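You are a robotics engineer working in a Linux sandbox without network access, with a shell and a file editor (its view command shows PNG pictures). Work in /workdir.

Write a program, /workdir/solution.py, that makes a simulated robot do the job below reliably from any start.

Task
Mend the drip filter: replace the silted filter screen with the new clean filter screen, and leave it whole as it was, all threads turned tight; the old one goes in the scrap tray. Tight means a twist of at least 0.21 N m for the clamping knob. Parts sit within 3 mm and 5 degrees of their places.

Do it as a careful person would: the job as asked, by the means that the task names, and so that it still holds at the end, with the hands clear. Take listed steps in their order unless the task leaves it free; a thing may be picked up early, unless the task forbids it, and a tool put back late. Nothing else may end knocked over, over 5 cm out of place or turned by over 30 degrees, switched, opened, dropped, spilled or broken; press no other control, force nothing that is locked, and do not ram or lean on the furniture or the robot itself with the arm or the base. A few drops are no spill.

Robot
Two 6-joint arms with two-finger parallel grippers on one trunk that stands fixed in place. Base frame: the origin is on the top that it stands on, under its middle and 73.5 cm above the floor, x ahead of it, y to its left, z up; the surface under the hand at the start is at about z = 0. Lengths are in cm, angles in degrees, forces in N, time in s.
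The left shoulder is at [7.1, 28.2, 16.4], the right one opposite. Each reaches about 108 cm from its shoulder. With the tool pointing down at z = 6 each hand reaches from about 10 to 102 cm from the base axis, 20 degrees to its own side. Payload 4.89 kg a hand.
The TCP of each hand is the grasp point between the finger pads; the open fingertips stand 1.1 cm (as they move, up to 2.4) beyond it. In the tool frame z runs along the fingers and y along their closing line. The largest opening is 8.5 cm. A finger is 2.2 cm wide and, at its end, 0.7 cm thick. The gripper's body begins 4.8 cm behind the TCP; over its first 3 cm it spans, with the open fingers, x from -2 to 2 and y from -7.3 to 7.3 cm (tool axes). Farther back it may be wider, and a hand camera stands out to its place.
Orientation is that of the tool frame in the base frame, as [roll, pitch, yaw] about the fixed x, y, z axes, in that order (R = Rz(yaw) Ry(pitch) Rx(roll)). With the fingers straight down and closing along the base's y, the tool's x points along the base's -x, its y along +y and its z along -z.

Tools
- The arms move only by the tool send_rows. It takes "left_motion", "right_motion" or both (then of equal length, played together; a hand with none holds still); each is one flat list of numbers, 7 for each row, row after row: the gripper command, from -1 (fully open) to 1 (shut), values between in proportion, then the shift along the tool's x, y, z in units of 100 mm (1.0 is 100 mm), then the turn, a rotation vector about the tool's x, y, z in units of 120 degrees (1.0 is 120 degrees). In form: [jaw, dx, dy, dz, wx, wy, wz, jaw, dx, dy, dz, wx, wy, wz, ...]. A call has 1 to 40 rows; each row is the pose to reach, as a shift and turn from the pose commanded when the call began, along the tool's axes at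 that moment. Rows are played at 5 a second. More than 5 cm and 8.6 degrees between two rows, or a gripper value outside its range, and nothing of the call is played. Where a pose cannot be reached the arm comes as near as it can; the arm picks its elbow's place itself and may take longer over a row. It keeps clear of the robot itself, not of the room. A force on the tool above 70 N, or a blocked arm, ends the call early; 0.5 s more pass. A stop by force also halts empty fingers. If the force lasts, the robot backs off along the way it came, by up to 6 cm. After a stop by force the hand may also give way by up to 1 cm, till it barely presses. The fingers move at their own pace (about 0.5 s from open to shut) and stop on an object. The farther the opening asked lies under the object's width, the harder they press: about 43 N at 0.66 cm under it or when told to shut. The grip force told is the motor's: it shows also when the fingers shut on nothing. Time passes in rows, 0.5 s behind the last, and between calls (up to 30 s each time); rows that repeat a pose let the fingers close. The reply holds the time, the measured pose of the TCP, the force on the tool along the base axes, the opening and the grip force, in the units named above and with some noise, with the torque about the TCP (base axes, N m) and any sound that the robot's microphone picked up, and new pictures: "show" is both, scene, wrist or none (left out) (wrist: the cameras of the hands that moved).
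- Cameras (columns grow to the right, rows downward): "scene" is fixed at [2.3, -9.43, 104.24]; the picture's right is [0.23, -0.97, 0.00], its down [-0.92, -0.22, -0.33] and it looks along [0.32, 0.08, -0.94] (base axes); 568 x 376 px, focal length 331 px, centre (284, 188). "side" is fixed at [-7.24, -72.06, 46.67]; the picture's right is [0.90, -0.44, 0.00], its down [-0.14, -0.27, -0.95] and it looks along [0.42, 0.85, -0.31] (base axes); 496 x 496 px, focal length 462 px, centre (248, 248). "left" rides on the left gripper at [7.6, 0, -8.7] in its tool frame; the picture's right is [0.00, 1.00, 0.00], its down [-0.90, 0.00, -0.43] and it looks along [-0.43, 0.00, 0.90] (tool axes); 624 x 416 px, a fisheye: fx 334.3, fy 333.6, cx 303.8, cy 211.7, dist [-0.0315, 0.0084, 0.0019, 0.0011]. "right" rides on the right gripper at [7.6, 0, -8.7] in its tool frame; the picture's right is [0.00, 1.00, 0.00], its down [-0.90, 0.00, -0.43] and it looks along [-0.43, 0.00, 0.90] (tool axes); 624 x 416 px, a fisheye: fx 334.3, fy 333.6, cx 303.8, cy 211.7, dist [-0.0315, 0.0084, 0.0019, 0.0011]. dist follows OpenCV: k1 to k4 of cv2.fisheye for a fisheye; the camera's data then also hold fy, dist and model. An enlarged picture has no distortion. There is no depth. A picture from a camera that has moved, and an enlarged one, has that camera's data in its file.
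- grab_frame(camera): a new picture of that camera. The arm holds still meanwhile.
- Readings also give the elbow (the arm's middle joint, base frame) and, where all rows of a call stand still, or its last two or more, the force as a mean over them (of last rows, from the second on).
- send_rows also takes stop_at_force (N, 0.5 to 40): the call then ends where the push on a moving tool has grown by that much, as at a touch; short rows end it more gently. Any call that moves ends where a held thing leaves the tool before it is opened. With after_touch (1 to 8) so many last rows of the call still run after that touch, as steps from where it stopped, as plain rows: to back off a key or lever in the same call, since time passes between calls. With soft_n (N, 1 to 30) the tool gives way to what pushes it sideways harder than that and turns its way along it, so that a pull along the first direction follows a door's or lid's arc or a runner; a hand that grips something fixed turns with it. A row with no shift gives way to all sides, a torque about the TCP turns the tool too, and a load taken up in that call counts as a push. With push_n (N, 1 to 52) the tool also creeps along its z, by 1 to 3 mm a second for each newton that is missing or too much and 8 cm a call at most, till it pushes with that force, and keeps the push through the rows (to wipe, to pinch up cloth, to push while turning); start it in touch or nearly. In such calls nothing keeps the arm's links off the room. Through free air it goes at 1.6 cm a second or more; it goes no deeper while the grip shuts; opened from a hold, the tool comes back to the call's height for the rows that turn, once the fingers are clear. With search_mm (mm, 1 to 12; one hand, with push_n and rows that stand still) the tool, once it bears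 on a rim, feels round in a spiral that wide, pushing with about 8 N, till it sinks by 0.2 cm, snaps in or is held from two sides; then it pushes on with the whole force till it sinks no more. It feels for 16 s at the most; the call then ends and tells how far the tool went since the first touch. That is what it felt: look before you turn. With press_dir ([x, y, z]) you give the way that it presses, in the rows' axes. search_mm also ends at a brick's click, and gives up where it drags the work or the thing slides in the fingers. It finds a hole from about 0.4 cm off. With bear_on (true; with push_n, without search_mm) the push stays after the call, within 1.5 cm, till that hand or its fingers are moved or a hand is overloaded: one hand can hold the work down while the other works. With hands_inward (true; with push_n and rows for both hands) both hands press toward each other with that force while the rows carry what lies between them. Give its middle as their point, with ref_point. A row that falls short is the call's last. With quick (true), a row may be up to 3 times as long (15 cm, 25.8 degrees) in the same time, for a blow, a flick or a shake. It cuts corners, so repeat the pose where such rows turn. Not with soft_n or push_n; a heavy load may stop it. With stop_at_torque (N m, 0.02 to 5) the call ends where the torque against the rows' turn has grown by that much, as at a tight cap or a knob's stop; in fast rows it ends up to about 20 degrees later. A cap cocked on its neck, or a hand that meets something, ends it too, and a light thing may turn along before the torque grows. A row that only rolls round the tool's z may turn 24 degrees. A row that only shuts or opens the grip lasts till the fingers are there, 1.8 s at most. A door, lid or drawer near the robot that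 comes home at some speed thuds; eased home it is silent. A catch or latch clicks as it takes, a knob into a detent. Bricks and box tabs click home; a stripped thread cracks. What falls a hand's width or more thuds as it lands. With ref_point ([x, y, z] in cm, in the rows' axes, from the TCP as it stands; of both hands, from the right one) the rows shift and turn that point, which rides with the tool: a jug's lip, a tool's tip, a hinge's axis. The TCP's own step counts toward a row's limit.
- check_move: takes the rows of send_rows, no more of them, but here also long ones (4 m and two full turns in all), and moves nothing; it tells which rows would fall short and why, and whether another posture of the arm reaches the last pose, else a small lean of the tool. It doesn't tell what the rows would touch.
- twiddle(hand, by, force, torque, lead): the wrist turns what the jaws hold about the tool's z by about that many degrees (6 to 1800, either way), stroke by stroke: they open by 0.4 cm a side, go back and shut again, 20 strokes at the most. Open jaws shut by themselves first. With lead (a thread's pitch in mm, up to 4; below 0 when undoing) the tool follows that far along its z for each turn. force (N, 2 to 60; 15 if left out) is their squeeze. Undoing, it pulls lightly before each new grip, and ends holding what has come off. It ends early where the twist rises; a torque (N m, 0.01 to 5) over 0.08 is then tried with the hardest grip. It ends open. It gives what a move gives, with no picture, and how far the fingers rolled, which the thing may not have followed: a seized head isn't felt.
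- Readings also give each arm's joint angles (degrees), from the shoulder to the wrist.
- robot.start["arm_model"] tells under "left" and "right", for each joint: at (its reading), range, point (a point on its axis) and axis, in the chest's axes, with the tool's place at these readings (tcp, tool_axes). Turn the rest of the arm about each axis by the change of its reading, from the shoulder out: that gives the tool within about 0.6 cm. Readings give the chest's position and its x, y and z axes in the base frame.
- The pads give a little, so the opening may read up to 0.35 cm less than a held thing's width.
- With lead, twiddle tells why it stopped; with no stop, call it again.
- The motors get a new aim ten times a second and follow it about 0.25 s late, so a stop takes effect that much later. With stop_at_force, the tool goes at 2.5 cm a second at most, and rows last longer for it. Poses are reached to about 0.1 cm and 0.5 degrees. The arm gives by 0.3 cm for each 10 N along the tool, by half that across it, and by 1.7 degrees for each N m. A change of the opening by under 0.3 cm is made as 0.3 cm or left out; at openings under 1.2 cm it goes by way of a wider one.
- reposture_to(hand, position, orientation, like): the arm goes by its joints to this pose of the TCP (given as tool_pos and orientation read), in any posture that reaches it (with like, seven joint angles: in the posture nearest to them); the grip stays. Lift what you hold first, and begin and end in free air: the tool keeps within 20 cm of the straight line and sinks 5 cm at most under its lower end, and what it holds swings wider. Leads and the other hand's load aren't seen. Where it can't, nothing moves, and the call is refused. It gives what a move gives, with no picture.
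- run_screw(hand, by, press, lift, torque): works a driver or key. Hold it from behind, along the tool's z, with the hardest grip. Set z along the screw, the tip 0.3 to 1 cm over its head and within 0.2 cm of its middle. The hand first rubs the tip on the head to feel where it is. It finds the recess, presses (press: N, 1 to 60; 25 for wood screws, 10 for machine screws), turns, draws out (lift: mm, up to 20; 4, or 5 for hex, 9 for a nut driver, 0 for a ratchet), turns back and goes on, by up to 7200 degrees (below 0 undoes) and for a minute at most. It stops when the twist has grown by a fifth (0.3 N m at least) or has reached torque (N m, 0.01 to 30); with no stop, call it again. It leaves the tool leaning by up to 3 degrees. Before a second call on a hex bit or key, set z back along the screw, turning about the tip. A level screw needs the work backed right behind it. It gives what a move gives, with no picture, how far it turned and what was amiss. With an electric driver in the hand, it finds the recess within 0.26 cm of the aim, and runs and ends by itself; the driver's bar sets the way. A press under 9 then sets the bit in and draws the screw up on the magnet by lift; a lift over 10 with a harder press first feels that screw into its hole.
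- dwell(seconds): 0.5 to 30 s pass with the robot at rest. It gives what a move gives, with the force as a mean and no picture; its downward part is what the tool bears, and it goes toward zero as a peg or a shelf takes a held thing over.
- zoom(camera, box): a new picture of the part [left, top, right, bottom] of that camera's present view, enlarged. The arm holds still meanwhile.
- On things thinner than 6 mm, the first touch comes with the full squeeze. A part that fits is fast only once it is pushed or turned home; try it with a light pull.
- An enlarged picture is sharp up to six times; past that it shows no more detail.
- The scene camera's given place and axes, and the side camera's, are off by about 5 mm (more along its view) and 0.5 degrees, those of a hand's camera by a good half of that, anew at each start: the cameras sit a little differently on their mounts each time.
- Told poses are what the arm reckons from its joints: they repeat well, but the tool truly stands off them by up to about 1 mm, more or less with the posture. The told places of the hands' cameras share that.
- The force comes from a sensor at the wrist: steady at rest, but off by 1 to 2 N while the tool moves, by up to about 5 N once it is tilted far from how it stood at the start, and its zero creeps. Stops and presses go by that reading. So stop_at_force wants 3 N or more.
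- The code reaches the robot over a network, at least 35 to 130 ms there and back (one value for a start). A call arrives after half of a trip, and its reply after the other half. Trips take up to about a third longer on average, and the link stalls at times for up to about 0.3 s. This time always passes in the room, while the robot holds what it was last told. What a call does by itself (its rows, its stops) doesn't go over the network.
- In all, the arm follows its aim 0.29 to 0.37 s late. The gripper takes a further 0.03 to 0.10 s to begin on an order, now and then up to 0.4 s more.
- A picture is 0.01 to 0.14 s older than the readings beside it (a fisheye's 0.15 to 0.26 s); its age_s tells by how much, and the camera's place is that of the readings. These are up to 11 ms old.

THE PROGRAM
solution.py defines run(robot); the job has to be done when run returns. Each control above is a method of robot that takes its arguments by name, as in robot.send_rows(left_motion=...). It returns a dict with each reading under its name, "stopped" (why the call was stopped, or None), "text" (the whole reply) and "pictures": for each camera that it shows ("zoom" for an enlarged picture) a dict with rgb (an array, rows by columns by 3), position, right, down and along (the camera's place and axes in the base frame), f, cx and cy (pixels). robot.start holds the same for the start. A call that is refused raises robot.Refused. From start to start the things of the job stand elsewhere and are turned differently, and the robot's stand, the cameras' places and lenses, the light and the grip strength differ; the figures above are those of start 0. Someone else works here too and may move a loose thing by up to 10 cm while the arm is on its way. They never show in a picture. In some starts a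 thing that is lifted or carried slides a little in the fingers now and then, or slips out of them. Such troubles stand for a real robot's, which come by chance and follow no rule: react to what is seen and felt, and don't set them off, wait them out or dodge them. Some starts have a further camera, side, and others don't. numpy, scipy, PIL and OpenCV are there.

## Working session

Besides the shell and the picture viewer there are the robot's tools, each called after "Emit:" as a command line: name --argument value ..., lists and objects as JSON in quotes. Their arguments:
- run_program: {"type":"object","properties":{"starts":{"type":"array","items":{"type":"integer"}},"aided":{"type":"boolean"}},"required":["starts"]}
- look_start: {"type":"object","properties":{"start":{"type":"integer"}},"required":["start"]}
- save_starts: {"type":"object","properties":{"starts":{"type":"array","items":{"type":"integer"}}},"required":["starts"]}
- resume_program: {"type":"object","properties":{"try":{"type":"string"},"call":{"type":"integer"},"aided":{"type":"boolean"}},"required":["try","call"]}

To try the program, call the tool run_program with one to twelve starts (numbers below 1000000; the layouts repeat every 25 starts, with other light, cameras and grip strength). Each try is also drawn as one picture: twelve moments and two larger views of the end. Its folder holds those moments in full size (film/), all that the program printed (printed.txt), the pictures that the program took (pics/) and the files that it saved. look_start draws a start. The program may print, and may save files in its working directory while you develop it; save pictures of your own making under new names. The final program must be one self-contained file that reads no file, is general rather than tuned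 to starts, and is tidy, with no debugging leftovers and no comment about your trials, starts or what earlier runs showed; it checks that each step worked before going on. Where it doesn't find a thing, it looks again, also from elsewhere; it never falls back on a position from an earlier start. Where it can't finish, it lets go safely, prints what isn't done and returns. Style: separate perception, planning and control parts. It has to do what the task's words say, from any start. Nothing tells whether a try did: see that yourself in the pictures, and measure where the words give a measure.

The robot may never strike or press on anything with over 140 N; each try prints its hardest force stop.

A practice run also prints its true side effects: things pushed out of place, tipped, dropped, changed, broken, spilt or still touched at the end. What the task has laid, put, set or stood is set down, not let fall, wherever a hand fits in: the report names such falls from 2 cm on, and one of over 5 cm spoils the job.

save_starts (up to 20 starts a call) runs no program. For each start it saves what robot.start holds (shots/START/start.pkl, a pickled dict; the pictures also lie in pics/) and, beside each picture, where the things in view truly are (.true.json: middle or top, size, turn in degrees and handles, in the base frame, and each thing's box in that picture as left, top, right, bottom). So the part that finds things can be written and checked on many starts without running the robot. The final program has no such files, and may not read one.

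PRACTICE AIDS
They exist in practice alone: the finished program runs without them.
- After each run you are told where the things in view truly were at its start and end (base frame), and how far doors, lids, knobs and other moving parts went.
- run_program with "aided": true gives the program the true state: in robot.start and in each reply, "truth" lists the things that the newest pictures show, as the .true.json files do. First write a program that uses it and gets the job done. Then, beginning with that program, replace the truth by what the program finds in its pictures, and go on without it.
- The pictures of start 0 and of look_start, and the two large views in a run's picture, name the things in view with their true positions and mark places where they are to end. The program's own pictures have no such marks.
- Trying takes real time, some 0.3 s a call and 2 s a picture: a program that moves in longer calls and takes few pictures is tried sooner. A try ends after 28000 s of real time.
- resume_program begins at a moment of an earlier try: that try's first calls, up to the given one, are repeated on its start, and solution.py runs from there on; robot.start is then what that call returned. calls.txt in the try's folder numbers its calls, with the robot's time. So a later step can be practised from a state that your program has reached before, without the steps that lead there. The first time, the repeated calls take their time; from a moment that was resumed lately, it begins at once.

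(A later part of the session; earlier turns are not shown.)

View /workdir/v/a.png

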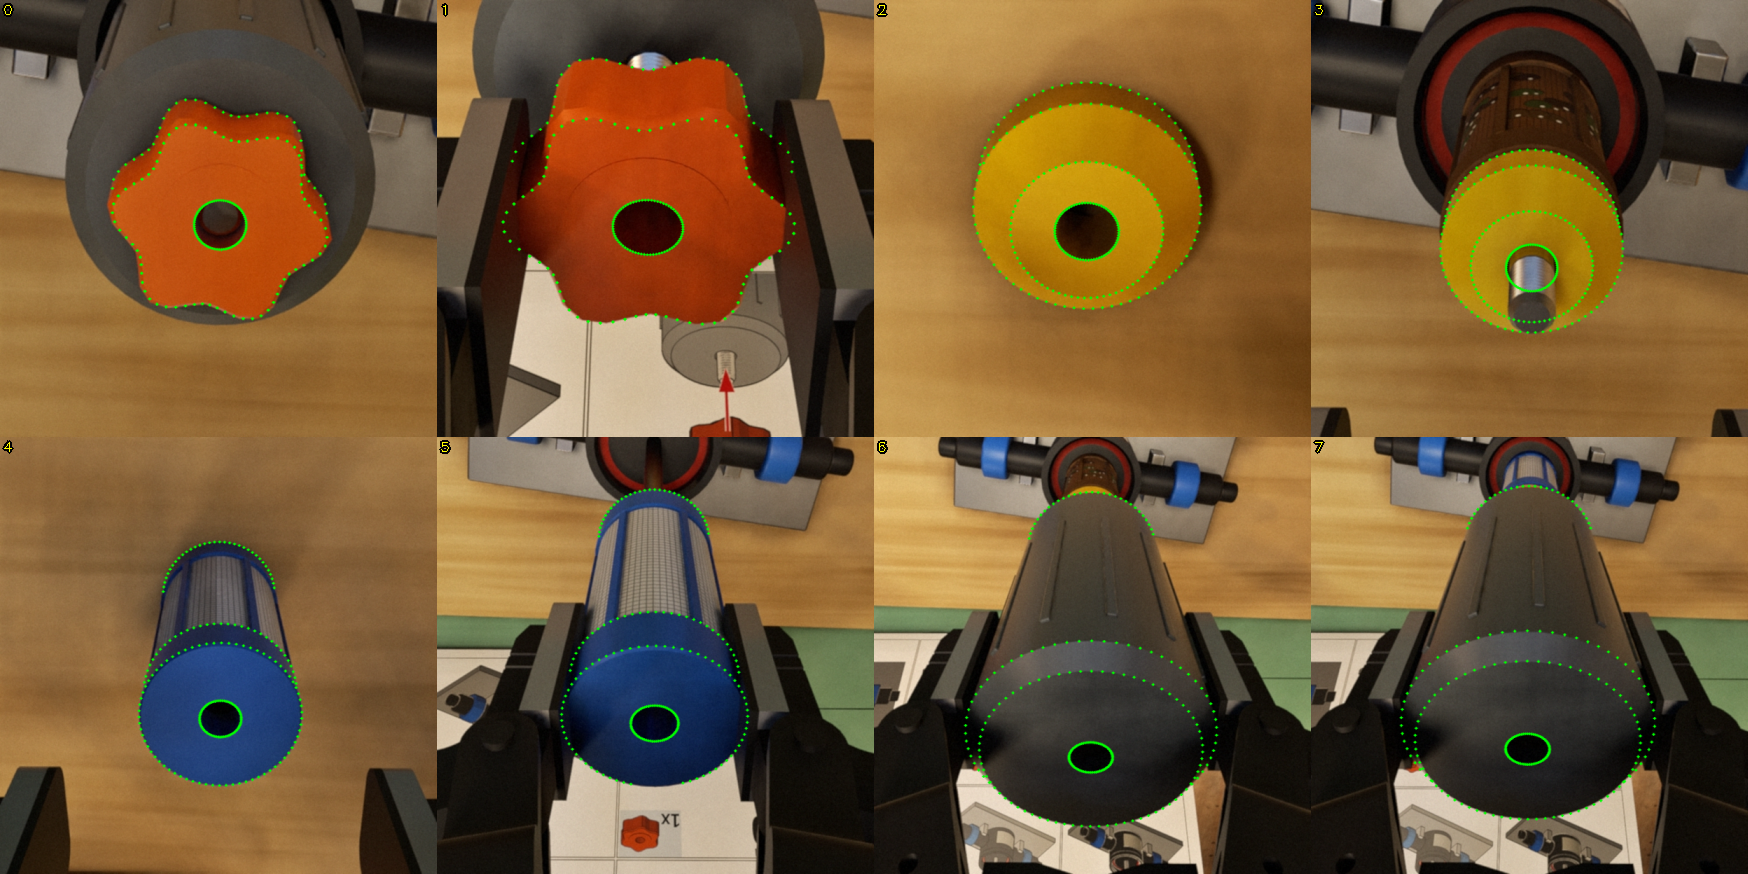

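```bash
cd /workdir; ls; ls src dev runs; cat src/10_geometry.py; cat src/20_vision.py
```

```text
cl.sh
dev
mont.py
pics
runs
shots
solution.py
src
start0
tab.py
v
dev:
cal.pkl
dims.py
dims2.py
dims3.py
e1.py
lib0.py
shapes0.py

runs:
003_start16
004_start16
005_start16
006_start16
007_start15
007_start17
007_start2
008_start0
008_start13
008_start18
008_start2
008_start5
008_start7

src:
10_geometry.py
20_vision.py
"""Replaces the screen of a drip filter.

The filter is a stack on a threaded rod: screen, pressure cone, housing, clamping knob.
The left arm takes the stack apart, lays the silted screen in the scrap tray, builds the
stack up again round the clean screen and tightens the knob. Lengths are in cm.
"""
import itertools
from dataclasses import dataclass, field

import cv2
import numpy as np
from scipy.optimize import least_squares
from scipy.spatial.transform import Rotation

# ======================================================================================
# Geometry, and what is known of the parts
# ======================================================================================

UP = np.array([0.0, 0.0, 1.0])


class Trouble(Exception):
    """A step that did not work."""


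def unit(v):
    v = np.asarray(v, float)
    return v / np.maximum(np.linalg.norm(v, axis=-1, keepdims=True), 1e-9)


def rotation(degrees_vector):
    return Rotation.from_rotvec(np.asarray(degrees_vector, float), degrees=True).as_matrix()


def rotation_vector(matrix):
    return Rotation.from_matrix(matrix).as_rotvec(degrees=True)


def rotation_onto(a, b):
    """The least rotation that takes the direction a to the direction b."""
    normal = np.cross(a, b)
    if np.linalg.norm(normal) < 1e-9:
        return np.eye(3) if np.dot(a, b) > 0 else rotation(180 * unit(np.cross(a, [0.6, 0.8, 0.1])))
    return rotation(unit(normal) * angle_between(a, b))


def angle_between(a, b):
    return float(np.degrees(np.arccos(np.clip(np.dot(unit(a), unit(b)), -1, 1))))


def heading(degrees):
    return np.array([np.cos(np.radians(degrees)), np.sin(np.radians(degrees)), 0.0])


def heading_of(v):
    return float(np.degrees(np.arctan2(v[1], v[0])))


def at_height(point, z):
    return np.array([point[0], point[1], z], float)


def level_distance(a, b):
    return float(np.hypot(a[0] - b[0], a[1] - b[1]))


@dataclass
class Pose:
    p: np.ndarray
    R: np.ndarray = field(default_factory=lambda: np.eye(3))

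    def __matmul__(self, other):
        return Pose(self.p + self.R @ other.p, self.R @ other.R)

    def inverse(self):
        return Pose(-self.R.T @ self.p, self.R.T)

    def apply(self, points):
        return np.asarray(points, float) @ self.R.T + self.p

    def shifted(self, shift):
        return Pose(self.p + np.asarray(shift, float), self.R)

    def turned(self, matrix, about):
        return Pose(about + matrix @ (self.p - about), matrix @ self.R)

    def toward(self, other, share):
        turn = rotation_vector(self.R.T @ other.R)
        return Pose(self.p + share * (other.p - self.p), self.R @ rotation(share * turn))

    @property
    def axis(self):
        return self.R[:, 2]

    @property
    def tilt(self):
        return angle_between(self.axis, UP)


@dataclass(eq=False)
class Shape:
    """A round part. Its frame stands at the middle of its underside, z along its axis."""
    name: str
    colour: str
    profile: tuple      # its outside, as (radius, height) from the bottom up
    rims: tuple         # circular edges that show in pictures, as (radius, height)
    bore: float = 0.0
    lobes: float = 0.0  # relative depth of six lobes round the outside

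    @property
    def height(self):
        return self.profile[-1][1]

    @property
    def radius(self):
        return max(r for r, _ in self.profile)

    def middle(self, pose):
        return pose.apply([0, 0, self.height / 2])

    def top(self, pose):
        return pose.apply([0, 0, self.height])

    def posed(self, middle, axis, spin=0.0):
        R = rotation_onto(UP, unit(axis)) @ rotation(spin * UP)
        return Pose(np.asarray(middle, float) - R[:, 2] * self.height / 2, R)

    def ring(self, radius, height, angles):
        r = radius * (1 + self.lobes * np.cos(6 * angles) * (radius > self.radius / 1.5))
        return np.stack([r * np.cos(angles), r * np.sin(angles), np.full_like(angles, height)], axis=1)

    def outline(self, count=24):
        angles = np.linspace(0, 2 * np.pi, count, endpoint=False)
        return np.concatenate([self.ring(r, h, angles) for r, h in self.profile])

    def edges(self, count=72):
        """Points on the rims, and the rims' directions there."""
        angles = (np.arange(count) + 0.5) * 2 * np.pi / count
        points = np.concatenate([self.ring(r, h, angles) for r, h in self.rims])
        ahead = np.concatenate([self.ring(r, h, angles + 0.01) for r, h in self.rims])
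        return points, unit(ahead - points)

    def contains(self, points, skin=0.015):
        r, h = np.hypot(points[..., 0], points[..., 1]), points[..., 2]
        wall = np.interp(h, [h for _, h in self.profile], [r for r, _ in self.profile])
        if self.lobes:
            wall = wall * (1 + self.lobes * np.cos(6 * np.arctan2(points[..., 1], points[..., 0])))
        return (h > skin) & (h < self.height - skin) & (r < wall - skin) & (r > self.bore + skin)


#SHAPES
# ======================================================================================
# Perception: cameras and the fitting of shapes to edges
# ======================================================================================


def camera_pose(picture):
    axes = np.array([picture["right"], picture["down"], picture["along"]], float).T
    return Pose(np.array(picture["position"], float), Rotation.from_matrix(axes).as_matrix())


class View:
    """A picture with its camera. `mount` is the true camera's pose in the told one's frame."""

    def __init__(self, picture, mount=None):
        self.rgb = picture["rgb"]
        self.told = camera_pose(picture)
        self.pose = self.told if mount is None else self.told @ mount
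        self.focal = np.array([picture["f"], picture.get("fy", picture["f"])], float)
        self.centre = np.array([picture["cx"], picture["cy"]], float)
        self.dist = np.array(picture["dist"], float) if picture.get("model") == "fisheye" else None
        self.size = np.array(self.rgb.shape[1::-1])
        self.smooth = cv2.GaussianBlur(self.rgb.astype(np.float32), (0, 0), 1.0)
        self._tensors = {}

    def _bend(self, angle):
        return angle * (1 + sum(k * angle ** (2 * i + 2) for i, k in enumerate(self.dist)))

    def project(self, points, pose=None):
        pose = pose or self.pose
        q = (np.asarray(points, float) - pose.p) @ pose.R
        if self.dist is None:
            flat = q[..., :2] / np.maximum(q[..., 2:], 0.1)
        else:
            r = np.maximum(np.linalg.norm(q[..., :2], axis=-1, keepdims=True), 1e-9)
            flat = q[..., :2] / r * self._bend(np.minimum(np.arctan2(r, q[..., 2:]), 1.5))
        return self.centre + self.focal * flat

    def rays(self, pixels):
        flat = (np.asarray(pixels, float) - self.centre) / self.focal
        r = np.maximum(np.linalg.norm(flat, axis=-1, keepdims=True), 1e-9)
        if self.dist is None:
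            angle = np.arctan(r)
        else:
            table = np.linspace(0, 1.5, 600)
            angle = np.interp(r, self._bend(table), table)
        return np.concatenate([flat / r * np.sin(angle), np.cos(angle)], axis=-1) @ self.pose.R.T

    def on_level(self, pixels, z):
        rays = self.rays(pixels)
        return self.pose.p + rays * (z - self.pose.p[2]) / np.minimum(rays[..., 2:], -1e-3)

    def shows(self, pixels, margin=3):
        return np.all((pixels >= margin) & (pixels < self.size - margin), axis=-1)

    def scale_at(self, point):
        """Pixels per cm at a point."""
        return self.focal[0] / np.linalg.norm(point - self.pose.p)

    def edge_tensor(self, blur):
        """The direction of the colour gradient as (cos 2a, sin 2a), fading where it is faint."""
        if blur not in self._tensors:
            dx, dy = (cv2.Scharr(self.smooth, cv2.CV_32F, *order) / 32 for order in ((1, 0), (0, 1)))
            xx, yy, xy = (cv2.GaussianBlur((a * b).sum(axis=2), (0, 0), blur)
                          for a, b in ((dx, dx), (dy, dy), (dx, dy)))
            self._tensors[blur] = np.dstack([xx - yy, 2 * xy]) / (xx + yy + FAINT_EDGE / blur)[..., None]
        return self._tensors[blur]


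FAINT_EDGE = 10.0


def sample(image, pixels):
    pixels = np.asarray(pixels, np.float32)
    grid = pixels.reshape(len(pixels), -1, 2)
    values = cv2.remap(image, grid[..., 0], grid[..., 1], cv2.INTER_LINEAR, borderMode=cv2.BORDER_CONSTANT)
    return values.reshape(pixels.shape[:-1] + image.shape[2:])


def unhidden(points, eye, solids):
    """Which points the eye sees past the solids, given as (shape, pose)."""
    steps = np.geomspace(0.05, 11.0, 28)
    along = points[:, None] + steps[None, :, None] * unit(eye - points)[:, None]
    seen = np.ones(len(points), bool)
    for shape, pose in solids:
        seen &= ~shape.contains(pose.inverse().apply(along)).any(axis=1)
    return seen


def seen_edges(view, shape, pose, others=()):
    """The shape's edge points that show in a view: in its frame, as pixels, and their normals."""
    local, directions = shape.edges()
    points = pose.apply(local)
    pixels = view.project(points)
    keep = view.shows(pixels) & unhidden(points, view.pose.p, [(shape, pose), *others])
    along = unit(view.project(pose.apply(local + 0.01 * directions)) - pixels)
    return local[keep], pixels[keep], np.stack([along[keep, 1], -along[keep, 0]], axis=1)


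def edge_agreement(view, pixels, normals, blur):
    """For each pixel: near 1 on an edge that runs as expected, 0 on none, -1 on one across."""
    expected = np.stack([normals[:, 0] ** 2 - normals[:, 1] ** 2, 2 * normals[:, 0] * normals[:, 1]], axis=1)
    return (sample(view.edge_tensor(blur), pixels) * expected).sum(axis=-1)


def snap_to_edges(view, pixels, normals, reach):
    """The edges found along the normals, and how far to trust each."""
    offsets = np.arange(-reach - 1, reach + 1.01, 0.5)
    colours = sample(view.smooth, pixels[:, None] + offsets[None, :, None] * normals[:, None])
    slope = np.linalg.norm(colours[:, 2:] - colours[:, :-2], axis=2)
    offsets = offsets[2:-2]
    before, here, after = slope[:, :-2], slope[:, 1:-1], slope[:, 2:]
    merit = np.sqrt(here) * np.exp(-0.5 * (offsets / reach) ** 2) * ((here > before) & (here >= after))
    pick = (np.arange(len(pixels)), merit.argmax(axis=1))
    bend = np.minimum(before[pick] - 2 * here[pick] + after[pick], -1e-6)
    offset = offsets[pick[1]] + 0.25 * np.clip((before[pick] - after[pick]) / bend, -1, 1)
    found = pixels + offset[:, None] * normals
    trust = np.minimum(here[pick] / 8, 1) * (merit[pick] > 0)
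    return found, trust * np.clip(edge_agreement(view, found, normals, 1.0) * 2, 0, 1)


@dataclass
class Fit:
    pose: Pose
    score: float  # the share of the expected edges that lie where the pose puts them


def nudged(shape, pose, change):
    """The pose after a shift and a turn about the shape's middle, both along the base axes."""
    return pose.turned(rotation(change[3:]), shape.middle(pose)).shifted(change[:3])


def fit_score(views, shape, pose, others=()):
    hits = []
    for view in views:
        _, pixels, normals = seen_edges(view, shape, pose, others)
        if len(pixels) < 30:
            return 0.0
        found, trust = snap_to_edges(view, pixels, normals, 4)
        slack = max(1.2, 0.025 * view.scale_at(shape.middle(pose)))
        hits.append(trust * np.exp(-0.5 * (np.linalg.norm(found - pixels, axis=1) / slack) ** 2))
    return float(np.concatenate(hits).mean())


def refine(views, shape, pose, freedom, others=(), reaches=(10, 6, 4, 3)):
    """Draws a pose onto the edges. `freedom` holds how far each of its six numbers may be off."""
    freedom = np.asarray(freedom, float)
    first, change = pose, np.zeros(6)
    for reach in reaches:
        terms = []
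        for view in views:
            local, pixels, normals = seen_edges(view, shape, pose, others)
            if len(local) < 30:
                return Fit(pose, 0.0)
            terms.append((view, local, normals, *snap_to_edges(view, pixels, normals, reach)))

        def misfit(scaled):
            trial = nudged(shape, first, scaled * freedom)
            gaps = [((view.project(trial.apply(local)) - found) * normals).sum(axis=1) * trust
                    for view, local, normals, found, trust in terms]
            gaps = np.concatenate(gaps) / (reach / 4)
            return np.concatenate([np.sign(gaps) * np.sqrt(np.log1p(gaps ** 2)), 2 * scaled])

        change = least_squares(misfit, change, max_nfev=8, diff_step=None).x
        pose = nudged(shape, first, change * freedom)
    return Fit(pose, fit_score(views, shape, pose, others))


def slide_over(view, shape, pose, shifts, others=(), keep=2):
    """Tries the pose at many small shifts; returns the best distinct ones as (agreement, pose)."""
    _, pixels, normals = seen_edges(view, shape, pose, others)
    if len(pixels) < 30:
        return []
    points = pose.apply(seen_edges(view, shape, pose, others)[0])
    moved = view.project(points[None] + shifts[:, None])
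    merit = edge_agreement(view, moved, normals, 3.0).mean(axis=1)
    best = []
    for _ in range(keep):
        i = int(merit.argmax())
        best.append((float(merit[i]), pose.shifted(shifts[i])))
        merit[np.linalg.norm(shifts - shifts[i], axis=1) < 0.25] = -1
    return best


def shift_grid(first, second, half, step):
    steps = np.arange(-half, half + step / 2, step)
    return np.array([a * np.asarray(first) + b * np.asarray(second) for a in steps for b in steps])


def best_fit(views, shape, guesses, shifts, freedom, others=(), tries=3):
    """The best fit near any of the guesses."""
    starts = [start for guess in guesses for start in slide_over(views[0], shape, guess, shifts, others)]
    starts.sort(key=lambda start: -start[0])
    fits = [refine(views, shape, pose, freedom, others) for _, pose in starts[:tries]]
    return max(fits, key=lambda fit: fit.score, default=Fit(guesses[0], 0.0))
```

```bash
cd /workdir; cat dev/lib0.py; cat dev/e1.py; cat dev/dims.py; cat dev/shapes0.py; cat mont.py; cat cl.sh
```

```text
import numpy as np, cv2, pickle
from scipy.spatial.transform import Rotation as Rot
def down(yaw=0.0):
    return Rot.from_euler('xyz',[180,0,180+yaw],degrees=True).as_matrix()
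def jaw_of(w): return float(np.clip(1-2*w/8.5,-1,1))
class Arm:
    def __init__(s,robot,side):
        s.robot=robot; s.side=side; s.take(robot.start); s.jaw=-1.0 if s.width>8.3 else (1.0 if s.r[side+'_finger_force']>1 else jaw_of(s.width))
        s.sync()
    def sync(s): s.cp,s.cR=s.pos.copy(),s.R.copy()
    def take(s,r):
        s.r=r; h=s.side
        if h+'_tool_pos' in r:
            s.pos=np.array(r[h+'_tool_pos'],float); s.R=Rot.from_euler('xyz',r[h+'_orientation'],degrees=True).as_matrix()
            s.width=r[h+'_gripper_width']; s.force=np.array(r[h+'_contact_force']); s.moment=np.array(r[h+'_moment'])
        return r
    def show(s,t=''):
        r=s.r;h=s.side
        print(t,'t',r.get('clock'),s.pos,'e',np.round(s.pos-s.cp,2),np.round(Rot.from_matrix(s.R@s.cR.T).as_rotvec(degrees=True),1),'w',s.width,'g',r[h+'_finger_force'],'F',s.force,'M',s.moment,(r['stopped'] or '')[:60])
    def send(s,poses,**kw):
        out=[]
        for p,R,*j in poses:
            out+=[j[0] if j else s.jaw,*(s.cR.T@(p-s.cp)/10),*(Rot.from_matrix(s.cR.T@R).as_rotvec(degrees=True)/120)]
        r=s.take(s.robot.send_rows(**{s.side+'_motion':[float(x) for x in out]},**kw))
        if r['stopped'] or 'push_n' in kw or 'soft_n' in kw: s.sync()
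        else: s.cp,s.cR=np.array(poses[-1][0],float),poses[-1][1]
        return r
    def move(s,pos=None,R=None,step=4.0,astep=8.0,hold=0,**kw):
        pos=s.cp if pos is None else np.array(pos,float); R=s.cR if R is None else R
        d=pos-s.cp; w=Rot.from_matrix(s.cR.T@R).as_rotvec()
        n=max(1,int(np.ceil(max(np.linalg.norm(d)/step,np.degrees(np.linalg.norm(w))/astep))))
        return s.send([(s.cp+d*k/n,s.cR@Rot.from_rotvec(w*k/n).as_matrix()) for k in list(range(1,n+1))+[n]*hold],**kw)
    def roll(s,deg,dz=0,step=22,hold=0,**kw):
        n=int(np.ceil(abs(deg)/step)); out=[]
        for k in list(range(1,n+1))+[n]*hold: out+=[s.jaw,0,0,dz*k/n/10,0,0,deg*k/n/120]
        r=s.take(s.robot.send_rows(**{s.side+'_motion':[float(x) for x in out]},**kw))
        if r['stopped'] or 'push_n' in kw or 'soft_n' in kw: s.sync()
        else: s.cp=s.cp+s.cR[:,2]*dz; s.cR=s.cR@Rot.from_euler('z',deg,degrees=True).as_matrix()
        return r
    def grip(s,w,n=1):
        s.jaw=jaw_of(w); return s.send([(s.cp,s.cR)]*n)
    def pic(s): return s.robot.grab_frame(camera=s.side)
def truth(r,name):
    for t in r.get('truth',[]):
        if t['name']==name: return t
def ptruth(r,keep=('head','knob')):
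    print('   ',[(t['name'],t['centre'],t['yaw'],t['tilt']) for t in r.get('truth',[]) if any(k in t['name'] for k in keep)])
def brief(r):
    return ' | '.join(l for l in r['text'].split('\n') if not any(k in l for k in ('right_','chest','elbow')))
def proj(p,X):
    d=np.array(X,float)-p['position']; x,y,z=d@p['right'],d@p['down'],d@p['along']
    if p.get('model')=='fisheye':
        r=np.hypot(x,y); th=np.arctan2(r,z); k=p['dist']; td=th*(1+k[0]*th**2+k[1]*th**4+k[2]*th**6+k[3]*th**8)
        return np.array([p['cx']+p['f']*td*x/r,p['cy']+p['fy']*td*y/r])
    return np.array([p['cx']+p['f']*x/z,p['cy']+p['f']*y/z])
DATA=[]
def zoom_at(A,X,half=55,tag=''):
    p=dict(A.robot.start['pictures'][A.side]) if not hasattr(A,'p0') else A.p0
    if not hasattr(A,'p0'):
        p=A.p0=A.pic()['pictures'][A.side]; A.ext=(A.R.T@(p['position']-A.pos),[A.R.T@p[k] for k in ('right','down','along')])
    q=dict(p,position=A.pos+A.R@A.ext[0],**{k:A.R@v for k,v in zip(('right','down','along'),A.ext[1])})
    u,v=proj(q,X); h,w=p['rgb'].shape[:2]
    u=np.clip(u,half,w-half); v=np.clip(v,half,h-half)
    r=A.robot.zoom(camera=A.side,box=[int(u-half),int(v-half),int(u+half),int(v+half)])
    DATA.append(dict(tag=tag,pic=r['pictures']['zoom'],pos=A.pos.copy(),R=A.R.copy(),truth=r.get('truth'),width=A.width,keys=list(r)))
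    pickle.dump(DATA[-1],open('d%03d_%s.pkl'%(len(DATA),tag),'wb'))
    return r
_log=open('log.txt','w')
def print(*a):
    _log.write(' '.join(str(x) for x in a)+'\n'); _log.flush()
def yaw_of(R): return np.degrees(np.arctan2(-R[1,0],-R[0,0]))
def run(robot):
    L=Arm(robot,'left');R=Arm(robot,'right')
    t=truth(robot.start,'clamping knob'); k=np.array(t['centre'][:2]); K=np.array([*k,18.3]); ky=t['yaw']
    S=np.array(truth(robot.start,'clean filter screen')['centre'][:2]); TR=truth(robot.start,'filter scrap')
    R.move([R.pos[0],R.pos[1],42]); R.move([30,-48,42])
    def P(xy,z): return np.array([xy[0],xy[1],z])
    def tr(name,r):
        t=truth(r,name); print('   truth',name,t and (t['centre'],t['yaw'],t['tilt'])); return t
    def inhand(tag,name,dz,half):
        L.show('inhand '+tag); return tr(name,zoom_at(L,L.pos-[0,0,dz],half,'hand_'+tag))
    def rodview(tag,z):
        L.move(P(k+[7.6,0],z),hold=1); tr('filter head',zoom_at(L,P(k,17.0),50,'rod_'+tag))
    L.move(P(k,30),down(),hold=1);zoom_at(L,K,tag='cal')
    for p,yaw in (([0,6,24],0),([0,-6,24],0),([0,0,23],80),([0,0,23],-80)):
        L.roll(yaw_of(L.cR)-yaw) if abs(yaw_of(L.cR)-yaw)>1 else None
        L.move(np.array([*k,0])+p,down(yaw),hold=1);zoom_at(L,K,tag='cal')
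    L.grip(4.6)
    y0=ky+90
    j=L.r['left_joint angles'][6]; base=yaw_of(L.cR)-j
    y0=y0+60*np.ceil((base-165-y0)/60)
    L.roll(-80-y0); L.move(P(k,19.3),step=2,hold=1); L.show('at knob'); print(L.r['left_joint angles'])
    L.grip(0,2); L.show('lobes'); L.grip(4.6); L.roll(-15); L.grip(0,2); L.show('15'); L.grip(4.6); L.roll(-15); L.grip(0,2); L.show('30'); L.grip(4.6); L.roll(30)
    tr('clamping knob',L.pic())
    for i in range(10):
        L.grip(0,2); L.show('grip')
        L.roll(-300,dz=-0.104); L.show('turned')
        if i>=5:
            z=L.cp.copy(); r=L.move(z+[0,0,0.5],step=0.1,stop_at_force=4); L.show('pull')
            if not r['stopped']: break
            L.move(z)
        L.grip(4.6); L.roll(300)
    tr('clamping knob',L.pic())
    L.move(P(k,24)); L.roll(yaw_of(L.cR)); L.move(None,down(),hold=1)
    inhand('knob','clamping knob',1,70)
    rodview('housing',22)
    spots=dict(knob=np.array([42.,34]),housing=np.array([42.,43]),cone=np.array([30.,42]))
    spots=dict(knob=np.array([43.,38]),housing=np.array([43.,k[1]-0]),cone=np.array([31.,42]))
    spots['housing']=np.array([k[0]+17,k[1]]) if k[0]<29 else np.array([31.,42]); spots['cone']=np.array([22.,33]) if k[0]>=29 else np.array([31.,42])
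    spots=dict(knob=np.array([44.,33]),housing=np.array([43.,45]),cone=np.array([31.,38]))
    def put(xy,ztcp,w,top=24):
        L.move(P(xy,L.cp[2])); L.move(P(xy,ztcp+1.0)); L.move(P(xy,ztcp-0.8),step=0.3,stop_at_force=3); L.show('put')
        L.grip(w); L.move(P(xy,top))
    put(spots['knob'],3.3,4.6)
    L.grip(7.2); L.move(P(k,24),hold=1); zoom_at(L,P(k,14),85,'on_housing')
    L.move(P(k,14.6),step=2,hold=1); L.grip(0,2); L.show('housing'); L.move(P(k,27.5),step=1.5,hold=1)
    inhand('housing','filter housing',2,140); rodview('cone',27.5)
    put(spots['housing'],9.1,7.2)
    L.grip(4.6); L.move(P(k,24),hold=1); zoom_at(L,P(k,14),70,'on_cone')
    L.move(P(k,16.9),step=2,hold=1); L.grip(0,2); L.show('cone'); L.move(P(k,22),step=1.5,hold=1)
    inhand('cone','pressure cone',1.5,70); rodview('silted',22)
    put(spots['cone'],3.4,4.6)
    L.move(P(k,24),hold=1); zoom_at(L,P(k,12),70,'on_silted')
    L.move(P(k,13.9),step=2,hold=1); L.grip(0,2); L.show('silted'); L.move(P(k,27),step=1.5,hold=1)
    inhand('silted','silted filter screen',2,115); rodview('bare',27)
    TR=truth(L.pic(),'filter scrap') or TR
    put(TR['top'][:2],8.8,4.6,top=20); tr('silted filter screen',zoom_at(L,P(TR['top'],4),110,'tray'))
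    def pick(name,xy,z,w,tag,half,zc):
        L.grip(w); L.move(P(xy,max(L.cp[2],20))); L.move(P(xy,z+6),hold=1)
        t=tr(name,zoom_at(L,P(xy,zc),half,'table_'+tag)); xy=np.array(t['centre'][:2]) if t else xy
        L.move(P(xy,z+6)); L.move(P(xy,z),step=2,hold=1); L.grip(0,2); L.show('pick '+tag)
    def insert(name,tag,ztcp,zseat,half,dz,w):
        L.move(P(L.cp,ztcp+1)); rodview('for_'+tag,ztcp+1)
        L.move(P(k,ztcp+0.6),hold=1); inhand(tag+'2',name,dz,half)
        L.move(P(k,ztcp-1.2),step=0.3,stop_at_force=4); L.show('enter')
        if L.r['stopped'] and L.pos[2]>ztcp-0.35 and tag!='knob':
            r=L.move(hold=2,push_n=6,search_mm=4); L.show('search'); print(brief(r))
        if tag!='knob':
            L.move(P(L.cp,zseat-0.5),step=0.5,stop_at_force=5); L.show('seat %.2f'%zseat)
            L.grip(w); L.move(P(k,24),hold=1); tr(name,zoom_at(L,P(k,13),85,'on2_'+tag))
    pick('clean filter screen',S,8.4,5.2,'screen',95,6)
    insert('clean filter screen','screen',25.4,13.9,115,2,4.6)
    L.move(P(k,24)); pick('pressure cone',spots['cone'],3.4,4.8,'cone',60,2)
    insert('pressure cone','cone',20.4,16.9,70,1.5,4.6)
    pick('filter housing',spots['housing'],9.1,7.4,'housing',120,8)
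    L.move(P(L.cp,27.5))
    L.move(P(k+[7.6,0],27.5),hold=1); zoom_at(L,P(k,17.0),50,'rod_for_housing')
    L.move(P(k,27),hold=1); inhand('housing2','filter housing',2,140)
    L.move(P(k,17),step=0.5,stop_at_force=4); L.show('over')
    L.move(P(k,14.1),step=0.3,stop_at_force=5); L.show('seat 14.6')
    if L.pos[2]>15.2:
        r=L.move(hold=2,push_n=6,search_mm=4); L.show('search'); print(brief(r))
    L.grip(7.2); L.move(P(k,24),hold=1); tr('filter housing',zoom_at(L,P(k,13),85,'on2_housing'))
    pick('clamping knob',spots['knob'],3.45,4.8,'knob',60,2)
    insert('clamping knob','knob',20.45,19,70,1,4.6)
    L.move(L.cp+[0,0,0.6]); L.roll(-(base+160-yaw_of(L.cR))); L.move(L.cp-[0,0,1.5],step=0.2,stop_at_force=4); L.show('on thread')
    z0=L.cp[2]; L.move(L.cp-[0,0,0.1])
    for i in range(10):
        r=L.roll(300,dz=0.104,step=20,stop_at_torque=0.12); L.show('turned'); tr('clamping knob',L.pic()) if i in(0,1,5) else None
        if r['stopped']: print(brief(r)); break
        L.grip(4.6); L.roll(-300); L.grip(0,2)
    L.grip(4.6); L.roll(-60); L.grip(0,2); L.show('regrip')
    for i in range(14):
        L.roll(5,hold=2); L.show('tight')
        if abs(L.moment[2])>0.33: break
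    r=L.pic(); ptruth(r)
    L.grip(4.6); L.move(P(k,30))
import numpy as np, cv2, pickle, glob, sys
from scipy.spatial.transform import Rotation as Rot
from scipy.optimize import least_squares
from scipy.ndimage import map_coordinates
sys.path.insert(0,'/workdir')
from mont import mont
def load(s,t,run='008'):
    return [pickle.load(open(f,'rb')) for f in sorted(glob.glob(f'/workdir/runs/{run}_start{s}/d*_{t}.pkl'))]
def cam(p,d):
    A=np.array([p['right'],p['down'],p['along']]); return p['position']+A.T@d[:3], Rot.from_rotvec(d[3:]).as_matrix()@A
def proj(p,d,X):
    C,A=cam(p,d); q=(X-C)@A.T; return np.stack([p['cx']+p['f']*q[:,0]/q[:,2],p['cy']+p['f']*q[:,1]/q[:,2]],1)
def snap(img,uv,n,w):
    o=np.arange(-w-1,w+1.01,0.5); P=(uv[:,None]+o[None,:,None]*n[:,None]).astype(np.float32)
    S=cv2.remap(img,P[...,0],P[...,1],cv2.INTER_LINEAR,borderMode=cv2.BORDER_REPLICATE)
    g=np.linalg.norm(S[:,2:]-S[:,:-2],axis=2); o=o[1:-1]
    pk=(g[:,1:-1]>=g[:,2:])&(g[:,1:-1]>g[:,:-2]); sc=np.where(pk,np.sqrt(g[:,1:-1])*np.exp(-.5*(o[1:-1]/w)**2),0)
    k=sc.argmax(1)+1; i=np.arange(len(k)); a,b,c=g[i,k-1],g[i,k],g[i,k+1]
    off=o[k]+0.5*np.clip(.5*(a-c)/np.minimum(a-2*b+c,-1e-6),-1,1)
    ins=(uv>3).all(1)&(uv[:,0]<img.shape[1]-4)&(uv[:,1]<img.shape[0]-4)
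    return uv+off[:,None]*n, np.where((sc.max(1)>0)&ins,np.minimum(b/8,1),0)
TH=np.linspace(0,2*np.pi,72,endpoint=False)
def circ(r,h,th=TH): return np.stack([r*np.cos(th),r*np.sin(th),h+0*th],1)
def hole_centre(p):
    rgb=cv2.GaussianBlur(p['rgb'],(0,0),1).astype(float); R,G,B=rgb.transpose(2,0,1)
    m=((R>1.35*G)&(R>1.6*B)&(G>0.22*R)&(R>70)&(G<0.62*R)).astype(np.uint8)
    cs,h=cv2.findContours(m,cv2.RETR_CCOMP,cv2.CHAIN_APPROX_NONE)
    big=max(range(len(cs)),key=lambda i:cv2.contourArea(cs[i]))
    c=max((cs[i] for i in range(len(cs)) if h[0][i][3]==big),key=cv2.contourArea)
    return np.array(cv2.fitEllipse(cv2.convexHull(c))[0])
def calib(D,k0,verbose=True):
    U=[hole_centre(e['pic']) for e in D]
    pri=np.array([.3,.3,.3,.006,.006,.006])
    f=lambda x:np.concatenate([proj(e['pic'],x[:6],np.array([[*x[6:8],18.3]]))[0]-u for e,u in zip(D,U)]+[x[:6]/pri*1.5])
    x=least_squares(f,np.r_[np.zeros(6),k0]).x; x=np.r_[x,0.434]
    imgs=[cv2.GaussianBlur(e['pic']['rgb'].astype(np.float32),(0,0),1) for e in D]
    for w in (8,4,3):
        T=[]
        for e,im in zip(D,imgs):
            X=circ(x[8],18.3)+[*x[6:8],0]; uv=proj(e['pic'],x[:6],X); t=np.roll(uv,-1,0)-np.roll(uv,1,0); n=np.stack([t[:,1],-t[:,0]],1); n/=np.linalg.norm(n,axis=1)[:,None]
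            T.append((n,*snap(im,uv,n,w)))
        def f(x):
            return np.concatenate([((proj(e['pic'],x[:6],circ(x[8],18.3)+[*x[6:8],0])-t)*n).sum(1)*wt for e,(n,t,wt) in zip(D,T)]+[x[:6]/pri*1.5])
        r=least_squares(f,x,loss='soft_l1'); x=r.x
    if verbose: print('cal',np.round(x[:3],3),np.round(np.degrees(x[3:6]),2),np.round(x[6:],3),k0,'rms',np.round([np.sqrt(np.mean(q**2)) for q in r.fun[:-6].reshape(len(D),-1)],2))
    return x
if __name__=='__main__':
    for s in (0,2,5,7,13,18):
        D=load(s,'cal'); k=[t for t in D[0]['truth'] if t['name']=='clamping knob'][0]['centre'][:2]; calib(D,k)
    for s in (2,15,17):
        D=pickle.load(open(f'/workdir/runs/007_start{s}/data.pkl','rb')); k=[t for t in D[0]['truth'] if t['name']=='clamping knob'][0]['centre'][:2]; calib([D[i] for i in (0,2,3,4,5,6)],k)
KNOB = Shape("clamping knob", "orange", ((1.58,0),(1.66,0.12),(1.66,1.48),(1.58,1.6)), ((0.434,1.6),(1.58,1.6),(1.66,1.48),(1.66,0.12)), 0.434, 0.107)
CONE = Shape("pressure cone", "yellow", ((1.72,0),(1.72,0.8),(1.11,1.6)), ((0.46,1.6),(1.11,1.6),(1.72,0.8),(1.72,0)), 0.46)
NEW = Shape("clean filter screen","blue",((1.8,0),(1.8,7.95),(1.75,8)),((0.46,8),(1.8,7.95),(1.8,7.0),(1.8,0)),0.46)
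HOUSING = Shape("filter housing","grey",((2.75,0),(2.75,9.9),(2.3,10.3)),((0.46,10.3),(2.3,10.3),(2.75,9.9),(2.75,0)),0.46)
import sys,cv2,numpy as np
def mont(files,out,cols=3,scale=1.0,labels=None):
    ims=[cv2.imread(f) if isinstance(f,str) else f for f in files]
    ims=[cv2.resize(i,None,fx=scale,fy=scale,interpolation=cv2.INTER_AREA if scale<1 else cv2.INTER_CUBIC) for i in ims]
    h=max(i.shape[0] for i in ims);w=max(i.shape[1] for i in ims)
    rows=(len(ims)+cols-1)//cols
    M=np.zeros((rows*h,cols*w,3),np.uint8)
    for k,i in enumerate(ims):
        r,c=divmod(k,cols);M[r*h:r*h+i.shape[0],c*w:c*w+i.shape[1]]=i
        l=labels[k] if labels else (files[k][-28:] if isinstance(files[k],str) else str(k))
        cv2.putText(M,l,(c*w+3,r*h+14),0,0.45,(0,0,0),3);cv2.putText(M,l,(c*w+3,r*h+14),0,0.45,(0,255,255),1)
    cv2.imwrite(out,M)
if __name__=='__main__':
    mont(sys.argv[4:],sys.argv[1],int(sys.argv[2]),float(sys.argv[3]))
sed -E 's/\(left hand\): //; s/stopped in row ([0-9]+) the force on the tool changed/STOP\1/; s/ +/ /g; s/\[ /[/g; s/ \]/]/g' "$@"
```

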